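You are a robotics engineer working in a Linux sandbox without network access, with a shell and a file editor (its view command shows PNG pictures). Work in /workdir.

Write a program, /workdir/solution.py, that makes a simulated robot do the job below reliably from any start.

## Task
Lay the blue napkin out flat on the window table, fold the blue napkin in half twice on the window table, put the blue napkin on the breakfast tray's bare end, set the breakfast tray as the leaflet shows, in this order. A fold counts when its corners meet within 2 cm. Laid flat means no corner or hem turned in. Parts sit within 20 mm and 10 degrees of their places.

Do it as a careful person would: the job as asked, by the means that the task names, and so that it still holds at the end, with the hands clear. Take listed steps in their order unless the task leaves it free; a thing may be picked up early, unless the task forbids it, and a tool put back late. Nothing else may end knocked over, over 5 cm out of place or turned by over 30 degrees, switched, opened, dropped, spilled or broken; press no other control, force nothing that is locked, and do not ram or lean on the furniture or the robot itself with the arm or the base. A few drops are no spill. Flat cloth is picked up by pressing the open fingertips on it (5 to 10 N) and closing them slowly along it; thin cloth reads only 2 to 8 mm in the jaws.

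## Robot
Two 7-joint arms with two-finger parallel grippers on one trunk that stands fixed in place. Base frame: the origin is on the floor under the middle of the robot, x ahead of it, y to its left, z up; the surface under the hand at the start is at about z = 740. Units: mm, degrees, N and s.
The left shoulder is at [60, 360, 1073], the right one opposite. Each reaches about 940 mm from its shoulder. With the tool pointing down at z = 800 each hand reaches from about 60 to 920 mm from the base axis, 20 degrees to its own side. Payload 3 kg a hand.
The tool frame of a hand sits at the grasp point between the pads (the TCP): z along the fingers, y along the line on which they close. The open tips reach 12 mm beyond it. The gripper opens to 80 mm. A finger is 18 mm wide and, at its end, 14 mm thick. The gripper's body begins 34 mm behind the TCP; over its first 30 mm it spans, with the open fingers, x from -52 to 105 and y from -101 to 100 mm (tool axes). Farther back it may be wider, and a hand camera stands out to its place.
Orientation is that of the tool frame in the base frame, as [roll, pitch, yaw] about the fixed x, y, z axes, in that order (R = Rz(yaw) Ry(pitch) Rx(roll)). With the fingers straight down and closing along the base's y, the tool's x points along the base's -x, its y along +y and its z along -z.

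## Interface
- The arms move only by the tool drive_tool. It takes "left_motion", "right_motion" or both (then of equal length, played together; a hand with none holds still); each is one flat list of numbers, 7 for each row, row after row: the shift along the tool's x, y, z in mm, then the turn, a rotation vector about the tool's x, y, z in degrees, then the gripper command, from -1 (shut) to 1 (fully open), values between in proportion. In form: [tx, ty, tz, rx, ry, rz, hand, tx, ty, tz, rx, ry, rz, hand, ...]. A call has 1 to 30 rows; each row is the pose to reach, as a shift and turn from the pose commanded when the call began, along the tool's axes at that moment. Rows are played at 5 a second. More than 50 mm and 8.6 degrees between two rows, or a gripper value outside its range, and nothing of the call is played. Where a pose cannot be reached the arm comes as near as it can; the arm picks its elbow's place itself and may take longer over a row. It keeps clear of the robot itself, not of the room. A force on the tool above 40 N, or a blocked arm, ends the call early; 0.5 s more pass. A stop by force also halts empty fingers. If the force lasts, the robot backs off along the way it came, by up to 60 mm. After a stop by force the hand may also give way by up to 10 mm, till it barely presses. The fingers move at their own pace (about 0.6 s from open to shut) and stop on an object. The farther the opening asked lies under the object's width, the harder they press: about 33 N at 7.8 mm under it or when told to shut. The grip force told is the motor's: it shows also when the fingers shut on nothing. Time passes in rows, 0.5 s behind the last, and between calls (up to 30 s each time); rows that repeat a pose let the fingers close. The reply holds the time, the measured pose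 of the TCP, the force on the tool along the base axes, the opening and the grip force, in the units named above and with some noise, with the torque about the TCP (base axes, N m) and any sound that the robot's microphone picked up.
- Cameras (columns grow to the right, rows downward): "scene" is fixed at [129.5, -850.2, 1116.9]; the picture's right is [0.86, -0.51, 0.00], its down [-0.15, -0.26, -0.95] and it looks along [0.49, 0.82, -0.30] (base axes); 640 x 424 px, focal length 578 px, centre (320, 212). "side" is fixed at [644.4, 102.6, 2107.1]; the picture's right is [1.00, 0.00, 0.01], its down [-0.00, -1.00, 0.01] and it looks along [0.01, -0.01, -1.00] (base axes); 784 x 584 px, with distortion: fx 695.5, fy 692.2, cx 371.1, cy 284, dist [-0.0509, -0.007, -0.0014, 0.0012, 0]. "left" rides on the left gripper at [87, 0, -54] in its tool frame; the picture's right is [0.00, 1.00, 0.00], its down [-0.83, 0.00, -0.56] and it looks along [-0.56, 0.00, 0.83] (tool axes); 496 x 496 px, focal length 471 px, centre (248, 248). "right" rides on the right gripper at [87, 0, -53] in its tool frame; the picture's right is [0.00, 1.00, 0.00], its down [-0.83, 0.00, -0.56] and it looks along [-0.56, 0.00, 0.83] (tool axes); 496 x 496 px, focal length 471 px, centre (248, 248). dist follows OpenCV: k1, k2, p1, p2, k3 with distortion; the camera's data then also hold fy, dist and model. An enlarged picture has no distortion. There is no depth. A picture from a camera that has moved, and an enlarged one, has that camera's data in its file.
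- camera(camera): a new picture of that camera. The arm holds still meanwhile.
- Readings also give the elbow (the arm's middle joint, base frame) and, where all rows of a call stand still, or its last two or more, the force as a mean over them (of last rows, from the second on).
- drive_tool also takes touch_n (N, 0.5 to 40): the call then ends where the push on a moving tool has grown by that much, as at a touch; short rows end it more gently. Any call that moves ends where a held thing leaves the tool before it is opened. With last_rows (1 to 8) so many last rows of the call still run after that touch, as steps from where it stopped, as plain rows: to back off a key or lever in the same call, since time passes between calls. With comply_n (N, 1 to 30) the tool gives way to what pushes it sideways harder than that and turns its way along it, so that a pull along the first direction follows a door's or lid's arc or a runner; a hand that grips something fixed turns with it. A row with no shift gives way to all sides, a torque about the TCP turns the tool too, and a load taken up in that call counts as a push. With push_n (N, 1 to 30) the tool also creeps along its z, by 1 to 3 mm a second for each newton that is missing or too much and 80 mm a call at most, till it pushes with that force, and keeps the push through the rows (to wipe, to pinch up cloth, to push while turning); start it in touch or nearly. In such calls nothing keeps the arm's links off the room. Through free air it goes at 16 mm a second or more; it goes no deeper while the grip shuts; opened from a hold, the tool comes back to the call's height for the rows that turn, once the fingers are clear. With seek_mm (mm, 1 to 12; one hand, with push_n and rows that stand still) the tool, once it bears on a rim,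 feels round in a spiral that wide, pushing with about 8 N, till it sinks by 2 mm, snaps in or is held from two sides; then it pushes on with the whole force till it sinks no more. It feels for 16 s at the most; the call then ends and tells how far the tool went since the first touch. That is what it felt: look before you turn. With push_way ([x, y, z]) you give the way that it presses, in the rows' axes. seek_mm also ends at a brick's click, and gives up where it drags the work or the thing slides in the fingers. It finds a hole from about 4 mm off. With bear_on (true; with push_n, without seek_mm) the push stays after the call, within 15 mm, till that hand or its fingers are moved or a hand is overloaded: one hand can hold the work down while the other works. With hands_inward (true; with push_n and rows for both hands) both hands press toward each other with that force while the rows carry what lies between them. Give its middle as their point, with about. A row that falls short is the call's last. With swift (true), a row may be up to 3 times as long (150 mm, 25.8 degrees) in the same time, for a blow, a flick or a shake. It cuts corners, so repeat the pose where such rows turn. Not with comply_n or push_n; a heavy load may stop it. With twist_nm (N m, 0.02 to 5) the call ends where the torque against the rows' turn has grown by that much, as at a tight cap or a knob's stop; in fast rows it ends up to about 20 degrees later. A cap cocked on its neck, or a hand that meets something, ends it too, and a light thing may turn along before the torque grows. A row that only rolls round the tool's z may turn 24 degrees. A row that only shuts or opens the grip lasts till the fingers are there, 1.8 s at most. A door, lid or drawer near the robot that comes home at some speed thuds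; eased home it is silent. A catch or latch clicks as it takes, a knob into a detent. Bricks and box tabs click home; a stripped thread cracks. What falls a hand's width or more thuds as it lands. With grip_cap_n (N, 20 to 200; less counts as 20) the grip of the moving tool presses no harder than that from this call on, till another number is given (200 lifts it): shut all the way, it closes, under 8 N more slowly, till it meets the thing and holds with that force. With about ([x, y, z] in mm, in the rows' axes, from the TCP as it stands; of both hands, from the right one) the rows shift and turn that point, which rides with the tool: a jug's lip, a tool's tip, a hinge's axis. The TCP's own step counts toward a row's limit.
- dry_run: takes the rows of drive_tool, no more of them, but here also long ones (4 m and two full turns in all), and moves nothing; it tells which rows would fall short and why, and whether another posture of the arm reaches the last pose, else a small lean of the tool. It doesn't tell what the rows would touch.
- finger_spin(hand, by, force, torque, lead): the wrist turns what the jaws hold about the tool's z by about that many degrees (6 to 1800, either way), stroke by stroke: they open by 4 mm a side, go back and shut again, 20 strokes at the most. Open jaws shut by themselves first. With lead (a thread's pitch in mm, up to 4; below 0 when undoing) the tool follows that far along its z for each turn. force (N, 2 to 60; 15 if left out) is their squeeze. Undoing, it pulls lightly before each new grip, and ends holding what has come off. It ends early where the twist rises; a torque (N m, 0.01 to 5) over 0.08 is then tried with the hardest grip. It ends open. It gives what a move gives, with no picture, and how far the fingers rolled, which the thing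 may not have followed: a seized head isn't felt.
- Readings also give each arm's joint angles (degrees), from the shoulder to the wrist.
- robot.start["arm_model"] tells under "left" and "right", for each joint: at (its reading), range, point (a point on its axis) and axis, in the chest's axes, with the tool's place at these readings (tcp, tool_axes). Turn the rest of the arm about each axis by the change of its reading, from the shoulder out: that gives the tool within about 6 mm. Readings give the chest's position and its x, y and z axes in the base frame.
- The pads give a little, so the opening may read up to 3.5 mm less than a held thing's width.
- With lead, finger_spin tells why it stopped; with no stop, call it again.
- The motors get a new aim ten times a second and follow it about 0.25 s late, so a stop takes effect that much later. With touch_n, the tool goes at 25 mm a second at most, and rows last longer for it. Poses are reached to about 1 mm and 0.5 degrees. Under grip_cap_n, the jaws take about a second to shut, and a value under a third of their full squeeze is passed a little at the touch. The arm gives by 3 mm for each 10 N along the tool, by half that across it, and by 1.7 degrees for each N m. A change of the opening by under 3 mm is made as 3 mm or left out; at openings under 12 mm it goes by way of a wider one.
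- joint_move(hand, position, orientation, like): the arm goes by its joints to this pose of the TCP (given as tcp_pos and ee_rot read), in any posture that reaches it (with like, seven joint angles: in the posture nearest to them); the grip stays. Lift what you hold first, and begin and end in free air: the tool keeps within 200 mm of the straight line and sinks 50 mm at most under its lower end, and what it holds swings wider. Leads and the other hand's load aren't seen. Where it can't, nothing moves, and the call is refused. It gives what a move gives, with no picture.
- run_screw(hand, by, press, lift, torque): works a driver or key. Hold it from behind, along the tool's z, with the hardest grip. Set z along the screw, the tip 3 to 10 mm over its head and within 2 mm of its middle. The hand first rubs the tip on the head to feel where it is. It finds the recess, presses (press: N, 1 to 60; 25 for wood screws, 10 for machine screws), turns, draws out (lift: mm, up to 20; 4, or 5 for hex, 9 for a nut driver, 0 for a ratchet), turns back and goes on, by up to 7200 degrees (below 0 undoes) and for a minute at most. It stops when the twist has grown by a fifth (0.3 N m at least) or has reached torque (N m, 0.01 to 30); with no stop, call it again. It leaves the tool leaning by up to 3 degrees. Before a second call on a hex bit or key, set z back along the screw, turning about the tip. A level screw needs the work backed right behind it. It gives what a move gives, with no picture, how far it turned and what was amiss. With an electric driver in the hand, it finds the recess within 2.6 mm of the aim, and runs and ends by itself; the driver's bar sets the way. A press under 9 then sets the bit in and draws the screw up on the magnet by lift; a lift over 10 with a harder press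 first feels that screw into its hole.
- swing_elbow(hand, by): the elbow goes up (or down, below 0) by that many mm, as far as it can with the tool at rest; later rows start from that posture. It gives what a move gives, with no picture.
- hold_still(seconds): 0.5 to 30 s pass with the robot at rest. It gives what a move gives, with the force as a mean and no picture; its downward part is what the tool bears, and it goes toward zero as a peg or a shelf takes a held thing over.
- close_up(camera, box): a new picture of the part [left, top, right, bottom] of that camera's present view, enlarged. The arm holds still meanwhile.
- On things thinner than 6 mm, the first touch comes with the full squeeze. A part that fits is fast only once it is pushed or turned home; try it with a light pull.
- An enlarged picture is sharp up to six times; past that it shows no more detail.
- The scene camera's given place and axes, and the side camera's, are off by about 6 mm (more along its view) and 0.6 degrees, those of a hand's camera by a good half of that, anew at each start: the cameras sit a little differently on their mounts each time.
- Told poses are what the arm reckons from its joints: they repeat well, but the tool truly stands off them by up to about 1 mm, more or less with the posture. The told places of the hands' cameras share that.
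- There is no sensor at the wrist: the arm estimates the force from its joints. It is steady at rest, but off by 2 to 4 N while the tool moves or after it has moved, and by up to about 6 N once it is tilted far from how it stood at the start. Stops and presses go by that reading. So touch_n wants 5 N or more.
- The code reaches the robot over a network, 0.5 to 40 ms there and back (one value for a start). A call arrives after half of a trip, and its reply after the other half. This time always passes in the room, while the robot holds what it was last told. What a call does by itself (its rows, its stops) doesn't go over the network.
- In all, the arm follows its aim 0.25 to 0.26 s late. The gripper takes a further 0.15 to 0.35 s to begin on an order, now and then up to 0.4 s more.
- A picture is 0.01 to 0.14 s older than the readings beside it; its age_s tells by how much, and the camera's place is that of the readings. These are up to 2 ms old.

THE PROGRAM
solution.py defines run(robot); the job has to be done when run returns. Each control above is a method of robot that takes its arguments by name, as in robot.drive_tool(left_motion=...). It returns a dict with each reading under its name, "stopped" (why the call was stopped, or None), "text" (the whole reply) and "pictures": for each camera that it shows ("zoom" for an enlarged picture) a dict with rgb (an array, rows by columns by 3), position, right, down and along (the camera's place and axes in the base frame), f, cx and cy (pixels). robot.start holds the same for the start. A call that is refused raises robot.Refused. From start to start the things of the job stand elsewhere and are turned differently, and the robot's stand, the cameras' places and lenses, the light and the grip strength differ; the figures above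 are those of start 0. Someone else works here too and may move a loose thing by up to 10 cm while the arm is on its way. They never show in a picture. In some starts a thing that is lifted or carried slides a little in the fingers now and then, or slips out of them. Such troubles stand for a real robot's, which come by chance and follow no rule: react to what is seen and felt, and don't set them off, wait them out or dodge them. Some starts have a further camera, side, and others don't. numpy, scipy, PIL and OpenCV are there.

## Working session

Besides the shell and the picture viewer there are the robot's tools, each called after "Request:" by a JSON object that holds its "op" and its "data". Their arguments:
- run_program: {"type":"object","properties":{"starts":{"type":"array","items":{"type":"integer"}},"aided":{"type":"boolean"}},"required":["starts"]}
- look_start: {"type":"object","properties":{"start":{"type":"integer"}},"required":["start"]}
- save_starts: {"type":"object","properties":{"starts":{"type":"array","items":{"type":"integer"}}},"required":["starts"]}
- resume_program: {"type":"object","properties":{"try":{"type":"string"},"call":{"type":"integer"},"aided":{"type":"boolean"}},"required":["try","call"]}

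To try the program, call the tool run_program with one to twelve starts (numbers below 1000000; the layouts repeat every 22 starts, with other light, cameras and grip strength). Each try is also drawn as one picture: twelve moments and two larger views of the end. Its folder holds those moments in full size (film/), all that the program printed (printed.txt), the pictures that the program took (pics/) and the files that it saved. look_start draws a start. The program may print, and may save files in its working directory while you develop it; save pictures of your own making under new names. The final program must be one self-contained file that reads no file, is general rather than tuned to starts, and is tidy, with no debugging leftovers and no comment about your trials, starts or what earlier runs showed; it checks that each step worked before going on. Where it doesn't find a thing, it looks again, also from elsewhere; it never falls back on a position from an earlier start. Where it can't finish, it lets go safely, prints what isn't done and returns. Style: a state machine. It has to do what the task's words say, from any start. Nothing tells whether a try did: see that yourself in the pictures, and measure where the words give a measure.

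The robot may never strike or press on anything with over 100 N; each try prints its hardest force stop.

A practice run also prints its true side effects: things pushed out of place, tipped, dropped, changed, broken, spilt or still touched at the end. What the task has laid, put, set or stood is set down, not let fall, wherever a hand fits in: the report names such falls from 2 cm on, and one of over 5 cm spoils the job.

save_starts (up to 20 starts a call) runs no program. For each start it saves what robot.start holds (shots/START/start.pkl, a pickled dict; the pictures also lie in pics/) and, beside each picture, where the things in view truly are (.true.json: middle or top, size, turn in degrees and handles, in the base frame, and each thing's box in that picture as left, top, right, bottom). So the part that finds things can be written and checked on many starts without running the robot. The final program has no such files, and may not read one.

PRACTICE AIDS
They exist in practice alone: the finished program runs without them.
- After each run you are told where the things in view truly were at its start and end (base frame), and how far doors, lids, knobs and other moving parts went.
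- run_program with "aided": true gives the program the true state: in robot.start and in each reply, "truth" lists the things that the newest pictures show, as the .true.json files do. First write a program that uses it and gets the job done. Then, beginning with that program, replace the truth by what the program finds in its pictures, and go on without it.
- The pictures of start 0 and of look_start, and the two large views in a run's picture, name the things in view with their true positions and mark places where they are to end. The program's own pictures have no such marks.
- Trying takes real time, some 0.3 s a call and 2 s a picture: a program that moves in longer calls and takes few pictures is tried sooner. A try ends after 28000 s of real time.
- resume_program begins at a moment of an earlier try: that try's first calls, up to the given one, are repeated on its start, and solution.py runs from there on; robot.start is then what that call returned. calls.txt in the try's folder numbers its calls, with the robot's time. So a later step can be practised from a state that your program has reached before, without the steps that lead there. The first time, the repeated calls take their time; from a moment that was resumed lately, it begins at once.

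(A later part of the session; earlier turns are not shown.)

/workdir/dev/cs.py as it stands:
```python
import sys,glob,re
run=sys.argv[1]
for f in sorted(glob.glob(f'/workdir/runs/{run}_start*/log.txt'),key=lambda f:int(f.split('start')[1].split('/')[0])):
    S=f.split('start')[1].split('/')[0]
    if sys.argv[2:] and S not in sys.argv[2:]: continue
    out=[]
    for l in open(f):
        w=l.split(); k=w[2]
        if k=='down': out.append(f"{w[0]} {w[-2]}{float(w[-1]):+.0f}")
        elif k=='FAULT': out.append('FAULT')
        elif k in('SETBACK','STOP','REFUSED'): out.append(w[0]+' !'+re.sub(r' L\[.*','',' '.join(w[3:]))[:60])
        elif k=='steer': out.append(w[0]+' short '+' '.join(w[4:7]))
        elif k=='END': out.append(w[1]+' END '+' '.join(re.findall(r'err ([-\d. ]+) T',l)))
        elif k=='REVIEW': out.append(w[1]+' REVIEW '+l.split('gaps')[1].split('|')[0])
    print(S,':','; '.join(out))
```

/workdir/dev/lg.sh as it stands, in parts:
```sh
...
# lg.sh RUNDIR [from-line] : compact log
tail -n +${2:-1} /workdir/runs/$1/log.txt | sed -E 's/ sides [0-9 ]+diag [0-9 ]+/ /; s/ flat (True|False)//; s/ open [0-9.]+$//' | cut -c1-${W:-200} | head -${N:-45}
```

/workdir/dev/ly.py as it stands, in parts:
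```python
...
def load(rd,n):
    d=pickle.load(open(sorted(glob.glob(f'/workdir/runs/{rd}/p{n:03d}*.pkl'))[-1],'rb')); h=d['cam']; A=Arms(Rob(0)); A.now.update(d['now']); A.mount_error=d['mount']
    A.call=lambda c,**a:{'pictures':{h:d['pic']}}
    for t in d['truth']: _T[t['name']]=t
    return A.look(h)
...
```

```bash
cd /workdir && python dev/sum.py 054 && python dev/cs.py 054
```

```text
13 |#15 18s L.2 d285/96/324 |#31 56s L.27 d305/117/92 |#47 85s L.27 d389/54/124 side124 open.35 taut268 toward.83 |#82 158s L.76 slid.97 |#89 170s L.97[10,-2,3,-2] stroke |#98 187s L.97[2,0,2,-2]FLAT |#123 242s F1g5,7(160x333/165x341) |#155 299s F1g5,6(332x155/339x160) |#180 356s F2g7(161x156/170x159) |#199 390s F2g9(164x154/168x158) |#221 437s FTg9(160x157/164x167) |#229 447s FTg8(160x157/163x167)
220 |#15 18s L.17 d282/95/272 |#31 50s L.29 d395/80/101 side101 open.49 taut271 toward.88 |#68 130s L.8 slid.97 |#75 144s L.97[6,7,0,1]FLAT |#100 198s F1g3,11(164x331/172x339) |#132 255s F1g2,7(335x163/341x169) |#157 311s F2g10(169x165/172x170) |#177 347s F2g9(165x165/169x167) |#199 391s FTg8(162x172/166x175)
221 |#15 17s L.21 d363/58/288 side258 open.34 SB:no pl |#42 70s L.38 d348/73/148 side148 open.4 SB:no pl |#69 129s L.45 d346/97/108 side108 open.41 taut245 toward.8 |#107 207s L.68 slid.95 |#114 221s L.96[1,4,5,8]FLAT |#139 277s F1g6,12(168x329/172x341) |#171 336s F1g4,10(327x166/342x168) |#196 392s F2g17(162x164/172x170) d297/92/166 |#212 426s L.33 d283/100/137 |#228 455s L.29 d382/72/124 side124 open.46 taut254 toward.89 |#265 528s L.79 slid.98 |#272 541s L.98[8,1,6,-1]FLAT |#297 597s F1g3,9(165x333/169x337) |#329 656s F1g1,10(334x162/340x167) |#354 712s F2g22(166x164/174x170) |#373 748s F2g24(157x165/166x171) |#395 792s FTg32(168x167/172x170)
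222 |#15 18s L.2 d311/93/150 |#31 48s L.28 d393/91/209 side209 open.55 SB: has slipped out |#64 117s L.23 d281/103/119 |#81 150s L.28 d273/77/110 |#98 184s L.2 d375/80/108 side108 open.49 taut231 toward.71 |#135 259s L.68 slid.8 |#144 277s L.81 265,2 239,-179 taut230 toward.7 |#158 310s L.65 slid.82 |#165 323s L.82 294,3 238,-178 d379/89/247 side247 open.72 taut263 toward.88 |#202 396s L.81 slid.96 |#210 414s L.96[4,10,3,38] stroke |#219 432s L.97[4,9,5,2]FLAT SB:a hand has met something at the ta |#239 472s L.97[-4,8,4,2] slid.98 |#246 485s L.98[4,8,4,3]FLAT 326,-1 taut256 toward.91 |#260 515s L.82 slid.98 |#267 528s L.98[4,8,5,9]FLAT SB:a hand has met something at the ta |#287 569s L.97[-1,7,5,5] slid.98 |#294 582s L.98[2,7,4,9]FLAT 320,-1 320,-179 d375/58/170 side170 open.51 taut235 toward.67 |#333 659s L.66 slid.78 |#340 672s L.78 265,3 242,-178 taut240 toward.66 |#355 700s L.63 slid.79 |#363 719s L.79 265,-2 225,-178 taut240 toward.69 |#378 748s L.68 slid.8 |#385 761s L.79 276,2 d262/82/106 |#401 796s L.28 d395/58/177 side177 open.28 SB:no pl |#429 857s L.32 d401/96/187 side187 open.68 taut279 toward.92 |#465 929s L.84 slid.95 |#473 946s L.96[7,16,2,20] stroke |#482 963s L.97[5,16,1,-3]
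223 |#15 18s L.21 d390/92/153 side153 open.55 taut289 toward.84 |#52 97s L.78 slid.96 |#59 112s L.97[-1,1,1,0]FLAT |#84 168s F1g5,12(158x331/166x336) |#116 226s F1g5,9(332x154/338x161) |#141 281s F2g10(164x156/168x160) |#160 317s F2g9(157x155/160x158) |#182 360s FTg9(170x157/174x160) |#190 370s FTg9(168x157/173x160)
225 |#15 17s L.2 d305/93/159 |#31 51s L.33 d388/90/166 side166 open.56 taut262 toward.87 |#68 125s L.79 slid.97 |#75 138s L.98[0,8,3,4]FLAT |#100 193s F1g6,9(163x331/170x341) |#132 250s F1g4,7(329x162/337x166) |#157 305s F2g14(168x165/172x172) |#176 341s F2g13(164x165/170x170) |#198 385s FTg15(162x172/165x177)
226 |#15 18s L.2 d378/86/227 side197 open.58 taut270 toward.64 |#51 89s L.6 slid.89 |#58 103s L.89[-5,6,3,-10] 330,5 294,-180 taut269 toward.89 |#73 133s L.78 slid.99 |#80 146s L.99[2,11,3,5] 328,0 306,-179 taut255 toward.91 |#94 175s L.8 slid.98 |#101 189s L.98[5,11,1,5] 325,1 319,180 d364/110/147 side147 open.47 SB:no pl |#129 246s L.48 d314/76/233 |#145 276s L.35 d360/94/199 side199 open.67 taut241 toward.88 |#181 351s L.81 slid.98 |#188 364s L.98[3,9,4,6]FLAT |#213 420s F1g6,13(166x328/171x339) |#245 478s F1g7,14(331x162/337x168) |#270 534s F2g15(162x164/174x167) |#289 569s F2g16(161x163/167x167) |#311 613s FTg16(162x169/167x174) |#319 622s FTg15(161x169/168x174)
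228 |#15 18s L.2 d389/88/278 side248 open.66 taut291 toward.84 |#52 94s L.78 slid.98 |#59 107s L.98[0,5,-1,5]FLAT |#84 163s F1g4,12(160x332/165x336) |#116 221s F1g4,10(335x156/340x160) |#141 276s F2g9(163x157/167x160) |#160 312s F2g9(158x155/161x159) |#182 355s FTg9(172x157/177x159) |#190 365s FTg10(172x157/175x160)
229 |#15 17s L.2 d298/94/184 |#31 51s L.32 d384/95/165 side135 open.61 taut254 toward.91 |#67 127s L.84 slid.98 |#74 140s L.98[6,4,1,4]FLAT |#99 194s F1g5,5(161x331/168x337) |#131 251s F1g5,5(332x162/336x168) |#156 306s F2g9(162x163/169x169) |#175 342s F2g9(163x165/167x168) |#197 386s FTg8(162x167/165x171)
236 |#15 18s L.21 d286/102/96 |#31 49s L.24 d335/87/86 |#47 80s L.3 miss SB:the pinch has missed |#54 91s L.3 miss SB:the pinch has missed |#61 102s L.3 d376/90/100 side100 open.48 taut257 toward.65 |#97 173s L.67 slid.7 |#104 192s L.7 230,178 200,-4 taut168 toward.58 |#118 220s L.57 SB:the hands cannot get at 's far hem |#119 220s L.57 SB:the hands cannot get at 's far hem |#120 220s L.57 d313/83/97 |#137 254s L.27 d376/95/236 side116 open.55 taut255 toward.9 |#173 326s L.84 slid.97 |#180 339s L.97[4,11,3,3] 325,1 taut253 toward.9 |#194 369s L.81 slid.99 |#201 382s L.99[2,11,1,5] 326,0 d368/60/109 side109 open.25 SB:no pl |#228 437s L.29 d312/57/109 |#244 466s L.23 d370/81/108 side108 open.28 SB:no pl |#271 520s L.32 d228/73/109 |#287 553s L.21 d210/85/109 |#303 587s L.15 d353/82/128 side128 open.4 taut274 toward.35 |#340 660s L.34 d387/72/146 side117 open.37 SB:no pl |#369 727s L.41 d374/55/158 side98 open.35 SB:no pl |#397 789s L.39 d272/55/102 |#413 819s L.21 d378/50/110 side110 open.48 taut279 toward.8 |#451 894s L.76 slid.95 |#458 908s L.96[14,2,6,-2] stroke |#467 925s L.96[4,4,5,-1]FLAT SB:a hand has met something at the ta |#487 967s L.95[1,3,6,-1]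 slid.97 |#494 980s L.97[4,3,4,-1]FLAT
13 : #241 short 1 1 4; #243 bowl+4; #259 cup-1; #270 cup+1; #286 egg-0; #299 egg+7; #316 pot+1; #334 lid+1; 627s REVIEW  3 3 4 5 7 8 
220 : #87 !stopped in row 6 (right hand): the force on the tool passed ; #211 short 2 0 4; #213 bowl+5; #229 cup-0; #240 cup+0; #256 egg-1; #269 egg+7; #285 pot-0; #303 lid-1; 567s REVIEW  2 3 7 7 8 8 
221 : #35 !no place on the napkin's rim can be pinched; #62 !no place on the napkin's rim can be pinched; #407 short 0 -1 -5; #409 bowl+0; #418 short -1 -1 -8; #420 bowl-1; #436 cup-0; #452 egg-0; #465 egg+6; #481 pot-1; #492 pot-0; #508 lid+1; #521 lid-0; 1008s REVIEW  3 5 7 26 28 32 
222 : #57 !stopped in row 16 (right hand): the held thing left the tool; #57 !the napkin has slipped out; #230 !stopped in row 4 (right hand): the force on the tool passed ; #234 !a hand has met something at the table's edge; #278 !stopped in row 4 (right hand): the force on the tool passed ; #282 !a hand has met something at the table's edge; #422 !no place on the napkin's rim can be pinched
223 : #202 short 0 -1 -6; #204 bowl+2; #213 short 0 0 -8; #215 bowl-1; #231 cup+0; #242 cup-1; #258 egg+0; #271 egg+5; #287 pot-0; #298 pot-2; #316 lid-2; 588s REVIEW  2 5 6 7 8 9 
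225 : #212 bowl+0; #228 cup+0; #244 egg+0; #257 egg+6; #273 pot-1; #284 pot-1; #302 lid-2; 559s REVIEW  2 4 10 12 13 15 
226 : #122 !no place on the napkin's rim can be pinched; #331 short -1 -1 -7; #333 bowl+2; #342 short 0 -1 -8; #344 bowl-1; #360 cup+0; #371 cup-1; #387 egg+0; #400 egg+6; #416 pot-1; #427 pot-1; #445 lid-1; 838s REVIEW  3 10 14 14 15 15 
228 : #202 short 0 -1 -5; #204 bowl+2; #213 short 0 -1 -10; #215 bowl+5; #231 cup+1; #242 cup-1; #258 egg+1; #271 egg+6; #287 pot-1; #303 lid+2; #316 lid-2; 578s REVIEW  2 3 3 9 9 10 
229 : #209 short -3 1 -3; #211 bowl-1; #227 cup+0; #238 cup-0; #254 egg+0; #267 egg+5; #283 pot-0; #298 pot+0; #316 lid-1; 586s REVIEW  3 4 5 5 7 8 
236 : #52 !the pinch has missed the napkin; #59 !the pinch has missed the napkin; #118 !the hands cannot get at the napkin's far hem; #119 !the hands cannot get at the napkin's far hem; #221 !no place on the napkin's rim can be pinched; #264 !no place on the napkin's rim can be pinched; #362 !no place on the napkin's rim can be pinched; #390 !no place on the napkin's rim can be pinched; #478 !stopped in row 6 (right hand): the force on the tool passed ; #482 !a hand has met something at the table's edge
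```

```bash
cd /workdir && for s in 220 222 236; do echo == $s; grep -n "edge \|survey" runs/054_start$s/log.txt | grep -v SETB | cut -c1-120; grep -B3 -A2 "STOP.*force" runs/054_start$s/log.txt | sed -E 's/ sides [0-9 ]+diag [0-9 ]+/ /' | cut -c1-330; done; grep -h "survey edge" runs/054_*/log.txt
```

```text
== 220
1:#4 2s edge 537.0
2:#8 4s edge 535.0
3:#10 8s edge 527.0
5:#13 11s survey edge 527.0 mid 106 lane 119
9:#24 38s drawn span 282 wedge 95 side 272 L[855 334 878|-40] w3.8 fz-1 R[542 89 1100|-0] w79.9 fz-0 | 687 268 741, 801 
13:#40 71s drawn span 395 wedge 80 side 101 L[853 334 875|-40] w2.4 fz-2 R[542 89 1100|-0] w79.9 fz-0 | 666 206 744, 848
#75 144s LOOK 0 size 331 326 span 342 332 cuts 6 7 0 1 dent 8 c 704 119 a1 flat True gaps 321 322 330 330 460 462 | 536 -46 741, 530 276 741, 860 280 749, 866 -41 741 open 0.97
#75 144s shove ['592 228 755 -59 0 0', '594 8 755 91 0 -4']
#79 152s shoved L[556 229 754|-60] w0.0 fz8 R[556 9 754|90] w0.0 fz8 | 508 -43 724, 503 277 722, 829 276 748, 830 -47 741 open 0.96
#87 169s   STOP stopped in row 6 (right hand): the force on the tool passed its limit at 40 N (the readings are from after the stop); the commanded pose is now the measured one L[508 266 745|-83] w1.9 fz-1 R[509 -29 746|90] w1.9 fz-2
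#87 169s clamped L[508 266 745|-83] w1.9 fz-1 R[509 -29 746|90] w1.9 fz-2 | 498 -42 747, 497 277 745, 827 277 748, 829 -46 741 open 0.97
#89 177s dragged L[830 267 838|-90] w1.9 fz-1 R[831 -30 837|90] w1.6 fz1 | 829 -44 845, 830 277 845, 553 279 741, 565 -46 756 open 0.81
== 222
1:#4 2s edge 527.0
2:#8 4s edge 534.0
3:#10 8s edge 529.0
5:#13 12s survey edge 529.0 mid -46 lane -39
9:#24 38s drawn span 311 wedge 93 side 150 L[857 176 877|-40] w2.6 fz0 R[545 -68 1102|-0] w80.0 fz2 | 699 86 746, 714 -6
13:#40 67s drawn span 393 wedge 91 side 209 L[854 177 875|-40] w1.9 fz1 R[546 -70 1101|-0] w80.0 fz0 | 667 50 741, 853 1
24:#73 136s drawn span 281 wedge 103 side 119 L[856 176 875|-40] w2.2 fz1 R[545 -69 1099|-0] w80.0 fz2 | 807 136 741, 67
28:#91 174s drawn span 273 wedge 77 side 110 L[855 177 874|-40] w2.9 fz1 R[544 -68 1101|-0] w80.0 fz-1 | 739 -39 753, 89
32:#107 204s drawn span 375 wedge 80 side 108 L[854 176 874|-40] w2.2 fz1 R[544 -70 1100|0] w80.0 fz2 | 846 157 852, 694
54:#174 342s drawn span 379 wedge 89 side 247 L[856 176 876|-40] w2.2 fz0 R[545 -68 1100|-0] w79.7 fz1 | 772 4 741, 849 
94:#304 605s drawn span 375 wedge 58 side 170 L[856 177 876|-40] w2.6 fz0 R[544 -70 1101|-0] w79.7 fz-1 | 800 -28 742, 8
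124:#394 784s drawn span 262 wedge 82 side 106 L[856 175 874|-40] w2.6 fz1 R[544 -68 1100|0] w79.7 fz-1 | 800 -46 747, 8
128:#411 821s drawn span 395 wedge 58 side 177 L[855 174 874|-40] w1.9 fz1 R[544 -68 1099|0] w79.7 fz-2 | 888 157 848, 7
137:#438 876s drawn span 401 wedge 96 side 187 L[857 176 876|-40] w1.9 fz1 R[544 -69 1100|-0] w79.7 fz0 | 756 3 741, 520
#219 432s LOOK 0 size 329 329 span 338 337 cuts 4 9 5 2 dent 12 c 705 -17 a0 flat True gaps 319 327 330 333 463 463 | 542 -187 741, 536 146 741, 863 147 741, 872 -172 741 open 0.97
#219 432s shove ['594 92 755 -90 0 0', '595 -128 755 60 0 0']
#223 440s shoved L[558 72 754|-90] w0.0 fz7 R[557 -148 753|60] w0.0 fz7 | 505 -206 735, 505 124 729, 827 129 741, 838 -193 741 open 0.97
#230 455s   STOP stopped in row 4 (right hand): the force on the tool passed its limit at 46 N (the readings are from after the stop); the commanded pose is now the measured one L[507 110 744|-90] w44.2 fz-1 R[511 -188 736|90] w47.7 fz-5
#234 460s SETBACK a hand has met something at the table's edge L[458 111 728|-90] w44.2 fz-1 R[458 -188 728|90] w43.5 fz-2
#239 472s LOOK 0 size 309 329 span 318 335 cuts -4 8 4 2 dent 9 c 680 -37 a1 flat False gaps 322 322 330 331 459 464 | 505 -206 735, 505 124 727, 827 128 741, 836 -194 741 open 0.97
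--
#267 528s LOOK 0 size 333 329 span 342 334 cuts 4 8 5 9 dent 8 c 710 -40 a0 flat True gaps 322 325 330 333 459 467 | 543 -210 741, 542 115 741, 872 122 741, 876 -200 741 open 0.98
#267 528s shove ['598 70 755 -90 0 0', '598 -150 755 60 0 0']
#271 536s shoved L[558 71 754|-90] w0.0 fz8 R[558 -148 753|60] w0.0 fz6 | 504 -207 735, 505 116 735, 832 126 741, 836 -200 741 open 0.98
#278 552s   STOP stopped in row 4 (right hand): the force on the tool passed its limit at 48 N (the readings are from after the stop); the commanded pose is now the measured one L[510 111 737|-90] w44.2 fz-3 R[511 -187 736|90] w48.3 fz-4
#282 557s SETBACK a hand has met something at the table's edge L[459 112 728|-90] w44.2 fz-1 R[458 -188 728|90] w44.2 fz-4
#287 569s LOOK 0 size 310 329 span 315 334 cuts -1 7 5 5 dent 6 c 680 -38 a0 flat False gaps 322 326 327 332 457 467 | 503 -207 734, 504 115 734, 831 126 741, 835 -200 741 open 0.97
== 236
1:#4 2s edge 539.0
2:#8 4s edge 536.0
3:#10 9s edge 527.0
5:#13 12s survey edge 527.0 mid 152 lane 175
9:#24 38s drawn span 286 wedge 102 side 96 L[854 390 875|-40] w3.1 fz1 R[544 144 1099|0] w80.0 fz2 | 669 313 741, 663 22
13:#40 69s drawn span 335 wedge 87 side 86 L[853 390 875|-40] w2.8 fz2 R[542 144 1100|-0] w80.0 fz1 | 837 459 829, 899 3
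25:#70 120s drawn span 376 wedge 90 side 100 L[855 390 876|-40] w2.2 fz2 R[542 145 1101|0] w80.0 fz1 | 556 195 741, 805 
48:#129 241s drawn span 313 wedge 83 side 97 L[851 391 875|-40] w2.5 fz-1 R[542 145 1100|-0] w80.0 fz1 | 915 312 741, 76
52:#146 272s drawn span 376 wedge 95 side 236 L[853 390 876|-40] w2.5 fz2 R[542 145 1101|0] w80.0 fz0 | 769 220 743, 592
74:#210 400s drawn span 368 wedge 60 side 109 L[854 390 876|-40] w1.6 fz0 R[543 145 1099|-0] w80.0 fz1 | 543 236 741, 70
83:#237 456s drawn span 312 wedge 57 side 109 L[853 391 876|-40] w3.4 fz1 R[542 145 1101|0] w80.0 fz2 | 639 201 744, 796
87:#253 484s drawn span 370 wedge 81 side 108 L[853 388 874|-41] w1.9 fz2 R[543 144 1100|-0] w80.0 fz0 | 838 436 834, 62
96:#280 540s drawn span 228 wedge 73 side 109 L[855 389 878|-40] w2.8 fz0 R[542 145 1100|0] w80.0 fz1 | 766 279 747, 860
100:#296 576s drawn span 210 wedge 85 side 109 L[851 390 874|-40] w3.4 fz2 R[543 144 1100|-0] w80.0 fz1 | 855 226 742, 8
104:#312 606s drawn span 353 wedge 82 side 128 L[852 389 874|-40] w2.8 fz1 R[542 145 1100|-0] w80.0 fz0 | 920 381 839, 7
115:#350 685s drawn span 387 wedge 72 side 146 L[853 388 875|-40] w8.7 fz1 R[541 145 1101|0] w80.0 fz1 | 553 174 741, 76
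124:#378 748s drawn span 374 wedge 55 side 158 L[852 390 875|-40] w2.8 fz1 R[542 144 1101|-0] w80.0 fz0 | 571 174 741, 7
133:#406 808s drawn span 272 wedge 55 side 102 L[854 389 875|-40] w2.5 fz1 R[542 144 1100|-0] w80.0 fz0 | 714 229 766, 8
137:#422 839s drawn span 378 wedge 50 side 110 L[854 388 877|-40] w2.2 fz1 R[543 144 1101|-0] w80.0 fz0 | 550 202 741, 7
#467 925s LOOK 0 size 330 329 span 335 336 cuts 4 4 5 -1 dent 6 c 710 181 a0 flat True gaps 323 326 328 333 457 470 | 869 10 741, 546 10 741, 538 343 747, 864 338 747 open 0.96
#467 925s shove ['600 291 755 -60 0 0', '600 71 755 90 0 -4']
#471 934s shoved L[557 285 754|-60] w0.0 fz8 R[556 65 754|90] w0.0 fz7 | 830 6 741, 504 7 734, 500 335 724, 825 331 747 open 0.95
#478 950s   STOP stopped in row 6 (right hand): the force on the tool passed its limit at 40 N (the readings are from after the stop); the commanded pose is now the measured one L[508 324 765|-74] w44.0 fz1 R[510 25 765|90] w44.3 fz2
#482 955s SETBACK a hand has met something at the table's edge L[455 324 728|-74] w44.0 fz-1 R[456 25 728|90] w44.3 fz2
#487 967s LOOK 0 size 310 327 span 313 333 cuts 1 3 6 -1 dent 7 c 678 176 a0 flat False gaps 323 325 327 327 457 464 | 829 6 741, 502 7 733, 502 334 719, 824 331 747 open 0.95
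#13 12s survey edge 526.0 mid 150 lane 158
#13 11s survey edge 527.0 mid 106 lane 119
#13 11s survey edge 526.0 mid 52 lane 60
#13 12s survey edge 529.0 mid -46 lane -39
#13 11s survey edge 525.0 mid 54 lane 62
#13 11s survey edge 525.0 mid 104 lane 112
#13 11s survey edge 526.0 mid 53 lane 60
#13 12s survey edge 525.0 mid 52 lane 60
#13 11s survey edge 527.0 mid 154 lane 162
#13 12s survey edge 527.0 mid 152 lane 175
```

```bash
cd /workdir && grep -n "" runs/054_start221/log.txt | sed -n '/#139 /,/#196 /p;/#297 /,/#395 /p' | grep -v "shove \[" | sed -E 's/^[0-9]+://; s/ flat (True|False)//; s/ open [0-9.]+$//; s/ fz-?[0-9]+//g' | cut -c1-230; cat dev/ov.py; ls runs/054_start221/o*.png | tr '\n' ' ' | sed 's/runs.054_start221.//g'
```

```text
#139 277s LOOK 1 size 168 329 span 172 341 sides 325 156 336 162 diag 368 366 cuts 6 0 -1 5 dent 6 c 626 49 a2 gaps 6 12 323 326 329 332 | 548 -116 751, 548 -122 741, 538 210 741, 543 207 742
#164 319s creased L[490 364 1101|-0] w80.1 R[563 -100 795|92] w0.0 | 551 -115 748, 551 -120 741, 544 212 741, 548 208 742
#168 330s shoved L[802 116 754|-120] w0.0 R[589 5 755|30] w0.0 | 550 140 749, 544 140 741, 877 139 741, 874 135 742
#171 336s LOOK 1 size 327 166 span 342 168 sides 160 335 162 315 diag 359 366 cuts 0 -4 8 7 dent 6 c 714 59 a0 gaps 4 10 324 327 330 333 | 550 141 749, 544 141 741, 877 138 741, 874 135 742
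#175 344s shoved L[750 61 754|-60] w0.0 R[555 -50 755|60] w0.0 | 502 90 743, 503 90 727, 828 85 741, 825 81 742
#183 362s clamped L[507 72 743|-96] w2.1 R[507 -64 742|96] w2.1 | 498 86 744, 496 85 744, 826 84 741, 824 80 742
#185 371s dragged L[828 72 835|-90] w2.1 R[829 -66 837|90] w2.1 | 827 87 842, 826 86 847, 553 81 744, 551 80 741
#186 373s over L[631 72 825|-89] w2.1 R[631 -64 825|89] w2.1 | 633 86 832, 634 85 837, 553 81 744, 551 80 741
#187 373s corner left 551 81 tip 553 80 expected 551 87
#188 373s corner right 549 -70 tip 548 -68 expected 551 -79
#189 378s back L[560 74 763|-93] w2.1 R[558 -62 762|93] w2.1 | 554 87 768, 551 86 770, 546 79 743, 544 78 741
#196 392s LOOK 2 size 162 164 span 172 170 sides 164 163 163 162 diag 224 237 cuts 3 -3 3 -4 dent 4 c 631 4 a0 gaps 3 10 11 13 14 17 | 550 91 751, 542 90 741, 545 81 742, 543 79 741
#297 597s LOOK 1 size 165 333 span 169 337 sides 327 161 334 156 diag 367 366 cuts 4 -1 2 8 dent 6 c 629 65 a0 gaps 3 9 322 324 329 331 | 547 229 744, 549 231 743, 546 -100 741, 551 -93 745
#322 640s creased L[489 365 1100|-0] w79.8 R[562 -84 795|90] w0.0 | 548 230 743, 550 231 742, 550 -99 741, 555 -92 745
#326 650s shoved L[804 116 754|-120] w0.0 R[588 5 755|30] w0.0 | 878 144 744, 880 144 743, 545 137 741, 553 132 745
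#329 656s LOOK 1 size 334 162 span 340 167 sides 160 329 157 327 diag 361 367 cuts 3 2 7 2 dent 5 c 715 60 a1 gaps 1 10 325 326 333 334 | 878 144 743, 879 144 742, 545 137 741, 553 133 745
#333 664s shoved L[754 60 754|-60] w0.0 R[556 -51 755|60] w0.0 | 833 85 744, 835 84 743, 505 89 737, 512 84 744
#341 682s clamped L[507 68 743|-95] w2.1 R[507 -64 743|96] w2.4 | 832 84 743, 833 83 743, 503 84 743, 510 80 743
#343 690s dragged L[827 69 835|-90] w2.1 R[828 -64 835|90] w2.4 | 545 89 741, 552 90 741, 826 84 839, 828 80 830
#344 693s over L[630 69 826|-89] w2.1 R[630 -64 826|89] w2.4 | 545 89 742, 552 90 741, 631 84 831, 629 80 821
#345 693s corner left 555 88 tip 554 88 expected 551 84
#346 693s corner right 544 -64 tip 547 -65 expected 551 -79
#347 698s back L[564 78 762|-93] w2.1 R[554 -55 762|93] w2.4 | 543 88 742, 548 90 742, 561 93 765, 568 90 760
#354 712s LOOK 2 size 166 164 span 174 170 sides 165 152 162 162 diag 228 225 cuts 4 6 1 3 dent 5 c 628 7 a-4 gaps 5 7 12 12 17 22 | 542 89 741, 547 91 741, 552 96 743, 563 92 747
#366 732s creased L[565 76 796|-94] w0.0 R[470 -268 1120|0] w79.5 | 546 87 741, 551 90 741, 556 95 743, 571 93 747
#370 745s shoved L[656 6 755|-0] w79.8 R[470 -268 1120|0] w79.5 | 739 -73 741, 735 -74 741, 730 -79 743, 716 -78 747
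#373 748s LOOK 2 size 157 165 span 166 171 sides 156 157 162 153 diag 223 222 cuts 2 4 3 2 dent 5 c 657 4 a0 gaps 4 7 11 15 20 24 | 739 -73 741, 735 -74 741, 730 -79 743, 716 -77 747
#379 759s shoved L[555 3 754|-90] w80.1 R[470 -268 1120|0] w79.5 | 663 -74 741, 659 -75 741, 654 -80 743, 640 -79 746
#386 772s clamped L[508 3 742|-90] w2.7 R[470 -268 1120|0] w79.5 | 662 -74 741, 658 -76 741, 653 -81 743, 638 -80 747
#389 783s shift laid L[731 375 774|-90] w2.7 R[470 -268 1120|0] w79.5 | 587 295 749, 583 300 749, 586 296 748, 613 289 748
#395 792s TRAY size 168 167 span 172 170 sides 165 160 167 161 diag 231 231 cuts 4 3 2 3 dent 5 c 677 376 a-3 gaps 3 5 7 26 28 32 | 588 295 750, 583 300 749, 586 296 748, 613 289 748
import cv2,glob,sys,numpy as np
ims=[]
for a in sys.argv[2:]:
    rd,lo,hi=a.split(':')
    for f in sorted(glob.glob(f'/workdir/runs/{rd}/o*.png'),key=lambda f:int(f.split('/o')[-1][:-4])):
        n=int(f.split('/o')[-1][:-4])
        if int(lo)<=n<=int(hi):
            im=cv2.imread(f)[::-1,::-1]; im=im[:,-510:-10] if im.shape[1]>600 else im; s=.5 if im.shape[1]>300 else 1.5
            im=cv2.resize(im,None,fx=s,fy=s,interpolation=cv2.INTER_AREA); c=np.zeros((215,250,3),np.uint8); im=im[-215:,:250]; c[:im.shape[0],:im.shape[1]]=im
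            cv2.putText(c,str(n),(3,14),0,.5,(0,0,255),1); ims.append(c)
k=int(sys.argv[1])
while len(ims)%k: ims.append(ims[0]*0)
cv2.imwrite('/workdir/view/a.png',np.vstack([np.hstack(ims[i:i+k]) for i in range(0,len(ims),k)]))
o015.png o024.png o035.png o042.png o051.png o062.png o069.png o078.png o089.png o107.png o114.png o130.png o131.png o139.png o171.png o187.png o188.png o196.png o205.png o212.png o221.png o228.png o237.png o248.png o265.png o272.png o288.png o289.png o297.png o329.png o345.png o346.png o354.png o373.png o395.png o528.png 
```

```bash
cd /workdir && python - <<'EOF'
import cv2,pickle,numpy as np
ims=[]
for n in (345,346,354,373,395):
    import glob
    f=glob.glob(f'runs/054_start221/p{n}_*.pkl')[0]
    d=pickle.load(open(f,'rb')); im=d['pic']['rgb'][...,::-1]
    if n>350:
        b=im[...,0].astype(int)-im[...,2]>20; ys,xs=np.nonzero(cv2.erode(b.astype(np.uint8),np.ones((9,9)))); cy,cx=int(np.median(ys)),int(np.median(xs))
        im=im[max(0,cy-130):cy+130,max(0,cx-130):cx+130]
    ims.append(cv2.resize(im,(460,460),interpolation=cv2.INTER_CUBIC))
ims.append(ims[0]*0)
cv2.imwrite('view/a.png',np.vstack([np.hstack(ims[:3]),np.hstack(ims[3:])]))
EOF
```

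```text
(no output)
```

View /workdir/view/a.png

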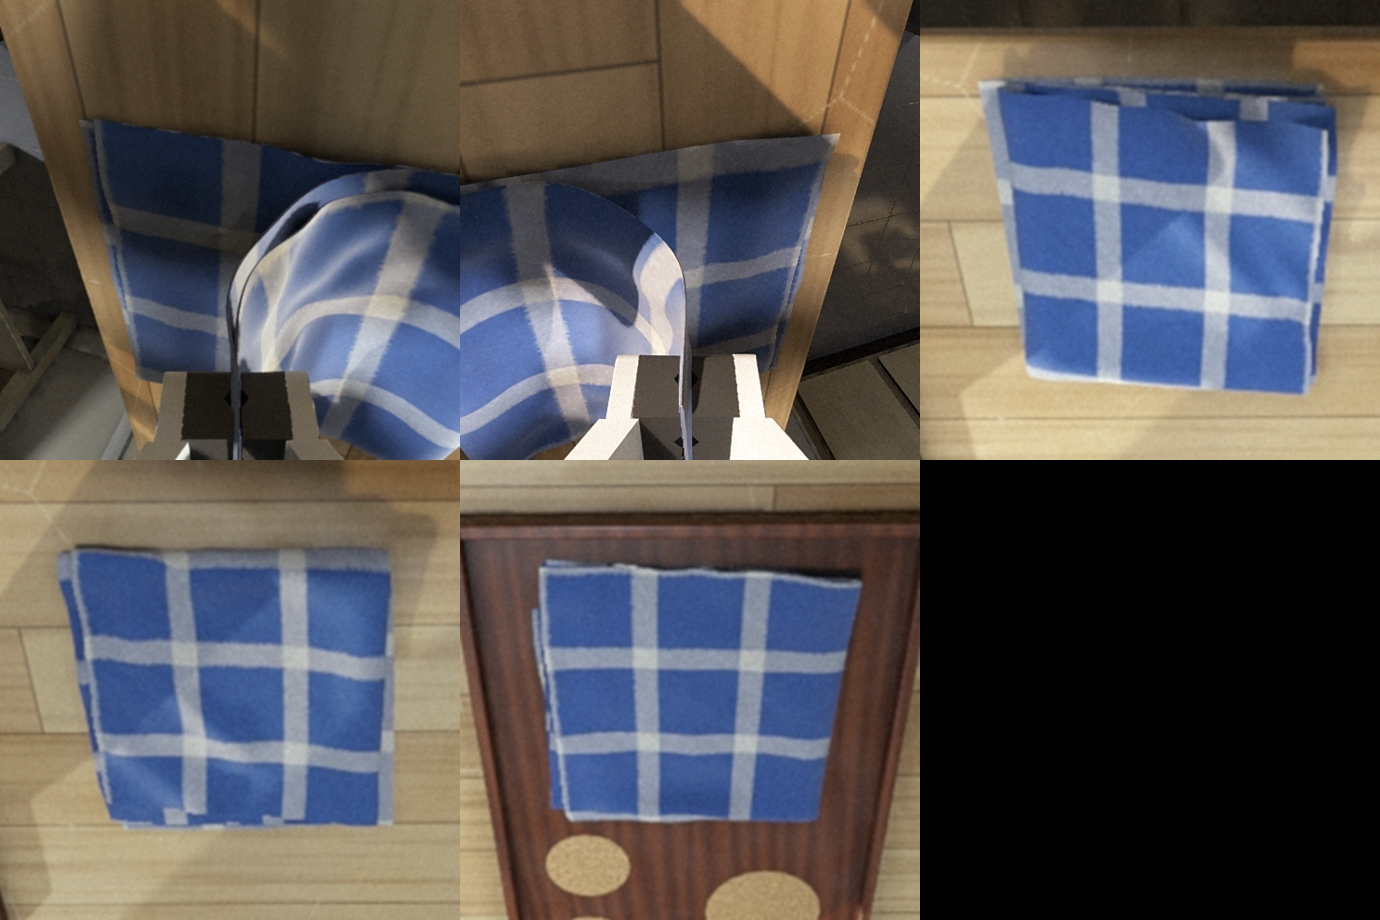

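```bash
cd /workdir && cat dev/fs.py | head -40; python dev/fs.py 053,054 2 2>&1 | tail -30
```

```text
import sys,glob,re,numpy as np
def C(l): 
    m=re.search(r'\| (.*) open',l); return np.array([[float(x) for x in c.split()] for c in m.group(1).split(',')]) if m else None
I=lambda v:' '.join('%d'%round(x) for x in np.ravel(v))
for run in sys.argv[1].split(','):
  for f in sorted(glob.glob(f'/workdir/runs/{run}_start*/log.txt'),key=lambda f:int(f.split('start')[1].split('/')[0])):
    S=f.split('start')[1].split('/')[0]; L=open(f).read().split('\n')
    for i,l in enumerate(L):
        if ' back L[' not in l: continue
        cl=[x for x in L[:i] if ' clamped ' in x][-1]; nx=[x for x in L[i:] if ' LOOK ' in x]; pv=[x for x in L[:i] if ' LOOK ' in x][-1]
        if not nx: continue
        k=int(nx[0].split()[3]); 
        if len(sys.argv)>2 and k!=int(sys.argv[2]): continue
        c0=C(cl); c1=C(l); c2=C(nx[0]); H=[np.array([float(x) for x in m.split()]) for m in re.findall(r'\[([-\d ]+)\|',cl)]; H1=[np.array([float(x) for x in m.split()]) for m in re.findall(r'\[([-\d ]+)\|',l)]
        o=np.argsort(c0[:,0]); near=o[:2][np.argsort(-c0[o[:2],1])]; far=o[2:][np.argsort(-c0[o[2:],1])]
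        est=[np.array([float(x) for x in re.search(r'corner \w+ ([-\d ]+) tip',x).group(1).split()]) for x in L[:i] if ' corner ' in x][-2:]
        if k==1:
            print(run,S,l.split()[0],'cuts',re.search(r'cuts ([-\d ]+) dent',pv).group(1),'|',' || '.join(f"grip {I((c0[near[h]]-H[h])[:2])} est {I(est[h]-c1[far[h],:2])} back {I(c1[near[h]]-c1[far[h]])} end {I(c2[near[h]]-c2[far[h]])}" for h in (0,1)))
        else: print(run,S,l.split()[0],'held',I(c0[near[0]]-H[0]),',',I(c0[near[1]]-H[0]),'est',I(est[0]-c1[far,:2].mean(0)),'| back',', '.join(I(c1[q]-c1[far].mean(0)) for q in (*near,*far)),'| end',', '.join(I(c2[q]-c2[far].mean(0)) for q in (*near,*far)))
053 7 #275 held -5 16 1 , -5 15 0 est 2 0 | back 8 -3 24, 8 -3 24, 2 2 0, -2 -2 0 | end 3 -1 7, 0 -2 1, 2 2 0, -2 -2 0
053 15 #165 held -11 21 1 , -5 19 -1 est -2 0 | back 0 6 28, 4 4 24, 0 2 0, 0 -2 0 | end -4 7 2, -3 4 0, 0 1 0, 0 -1 0
053 21 #177 held -11 21 1 , -8 18 0 est 3 2 | back 5 12 28, 5 6 26, -1 0 0, 1 0 0 | end 0 14 6, -2 10 2, 0 0 0, 0 0 0
053 70 #158 held -6 19 1 , -8 16 1 est 5 2 | back 10 8 26, 7 4 26, 0 0 0, 0 0 0 | end 4 10 5, 0 6 0, 0 0 0, 0 0 0
053 85 #147 held -4 15 0 , -1 8 0 est 2 -1 | back 8 -1 24, 10 -8 22, 0 1 0, 0 -1 0 | end -2 -2 4, 5 -8 8, 1 1 0, -1 -1 0
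053 85 #463 held -3 15 -1 , -6 12 0 est 2 -4 | back 8 -4 24, 8 -8 26, 0 0 0, 0 0 0 | end 2 -6 8, 0 -6 8, 0 0 2, 0 0 -2
054 13 #173 held -9 21 0 , -8 15 0 est 2 2 | back 5 0 24, 7 -6 24, -1 2 -2, 1 -2 2 | end -4 0 3, 1 -4 3, -1 2 -1, 1 -2 1
054 220 #150 held -9 17 0 , -8 17 0 est -1 0 | back 2 6 26, 3 6 26, -1 0 0, 1 0 0 | end -4 8 6, -6 6 6, 0 0 0, 0 0 0
054 221 #189 held -9 14 1 , -11 13 1 est 6 2 | back 9 8 26, 6 8 28, 1 0 1, -1 0 -1 | end 6 11 10, -2 10 0, 1 1 0, -1 -1 0
054 221 #347 held -4 16 0 , 3 12 0 est 10 -1 | back 16 4 23, 22 1 18, -2 -1 0, 2 1 0 | end 8 6 2, 18 2 6, -2 -1 0, 2 1 0
054 223 #134 held -2 22 1 , -5 17 1 est -1 -4 | back 10 0 22, 5 -6 24, -2 0 0, 2 0 0 | end 4 0 6, -4 -4 0, -2 0 -1, 2 0 1
054 225 #150 held -10 23 2 , -8 19 1 est 0 -1 | back 4 11 28, 4 6 26, 0 0 0, 0 0 0 | end 0 14 1, -1 10 1, 0 0 0, 0 0 0
054 226 #263 held -1 17 1 , 6 5 0 est 0 2 | back 10 8 22, 14 -4 18, 2 2 0, -2 -2 0 | end 6 8 4, 10 -4 5, 2 2 0, -2 -2 0
054 228 #134 held -8 20 1 , -9 15 1 est 3 -1 | back 7 -1 26, 5 -6 27, 0 1 1, 0 -1 -1 | end 0 0 4, -6 -6 4, 0 0 0, 0 0 0
054 229 #149 held -4 17 0 , -3 17 0 est 4 2 | back 8 2 24, 10 2 24, 0 2 0, 0 -2 0 | end 0 2 1, 4 3 7, 0 2 0, 0 -2 0
```

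```bash
cd /workdir && cat dev/off.py | head -30; python - <<'EOF'
import cv2,numpy as np
ims=[]
for rd,n in (('054_start221',272),('054_start228',59),('054_start220',75)):
    im=cv2.imread(f'runs/{rd}/o{n:03d}.png')[::-1,::-1]; r=(im[...,2]==255)&(im[...,1]==0); ys,xs=np.nonzero(r)
    ims.append(cv2.resize(np.pad(im,((30,30),(30,30),(0,0)))[ys.min()+15:ys.min()+385,xs.min()+15:xs.min()+385],(480,480),interpolation=cv2.INTER_CUBIC))
cv2.imwrite('view/a.png',np.hstack(ims))
EOF
```

```text
import sys,glob,pickle,os,re
os.makedirs('/tmp/o_start0',exist_ok=True); os.chdir('/tmp/o_start0')
for p in 'a_base,b_arms,c_cloth,d_parts,e_table,f_drape,h_job'.split(','): exec(compile(open(f'/workdir/src/{p}.py').read(),p,'exec'))
exec(open('/workdir/dev/harness.py').read())
log=keep=lambda *a:None
class Rob:
    class Refused(Exception): pass
    def __init__(s,S): s.start=pickle.load(open(f'/workdir/shots/{S%22}/start.pkl','rb'))
_J={}
def at_pic(rundir,n,z=741):
    """job, outline, true napkin for picture n of a run"""
    if rundir not in _J: _J[rundir]=restore(Rob(int(rundir.split('start')[1])),rundir)
    j=_J[rundir]; d=pickle.load(open(glob.glob(f'/workdir/runs/{rundir}/p{n:03d}*.pkl')[0],'rb')); j.arms.now.update(d['now'])
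    j.arms.call=lambda c,**a:{'pictures':{d['cam']:d['pic']}}
    return j,j.draper.outline(d['cam'],z),([t for t in d['truth'] if t['name']=='blue napkin'] or [None])[0]
def looks(run,pat):
    for f in sorted(glob.glob(f'/workdir/runs/{run}_start*/log.txt')):
        for l in open(f):
            if re.search(pat,l): yield f.split('/')[-2],int(l.split()[0][1:]),l
```

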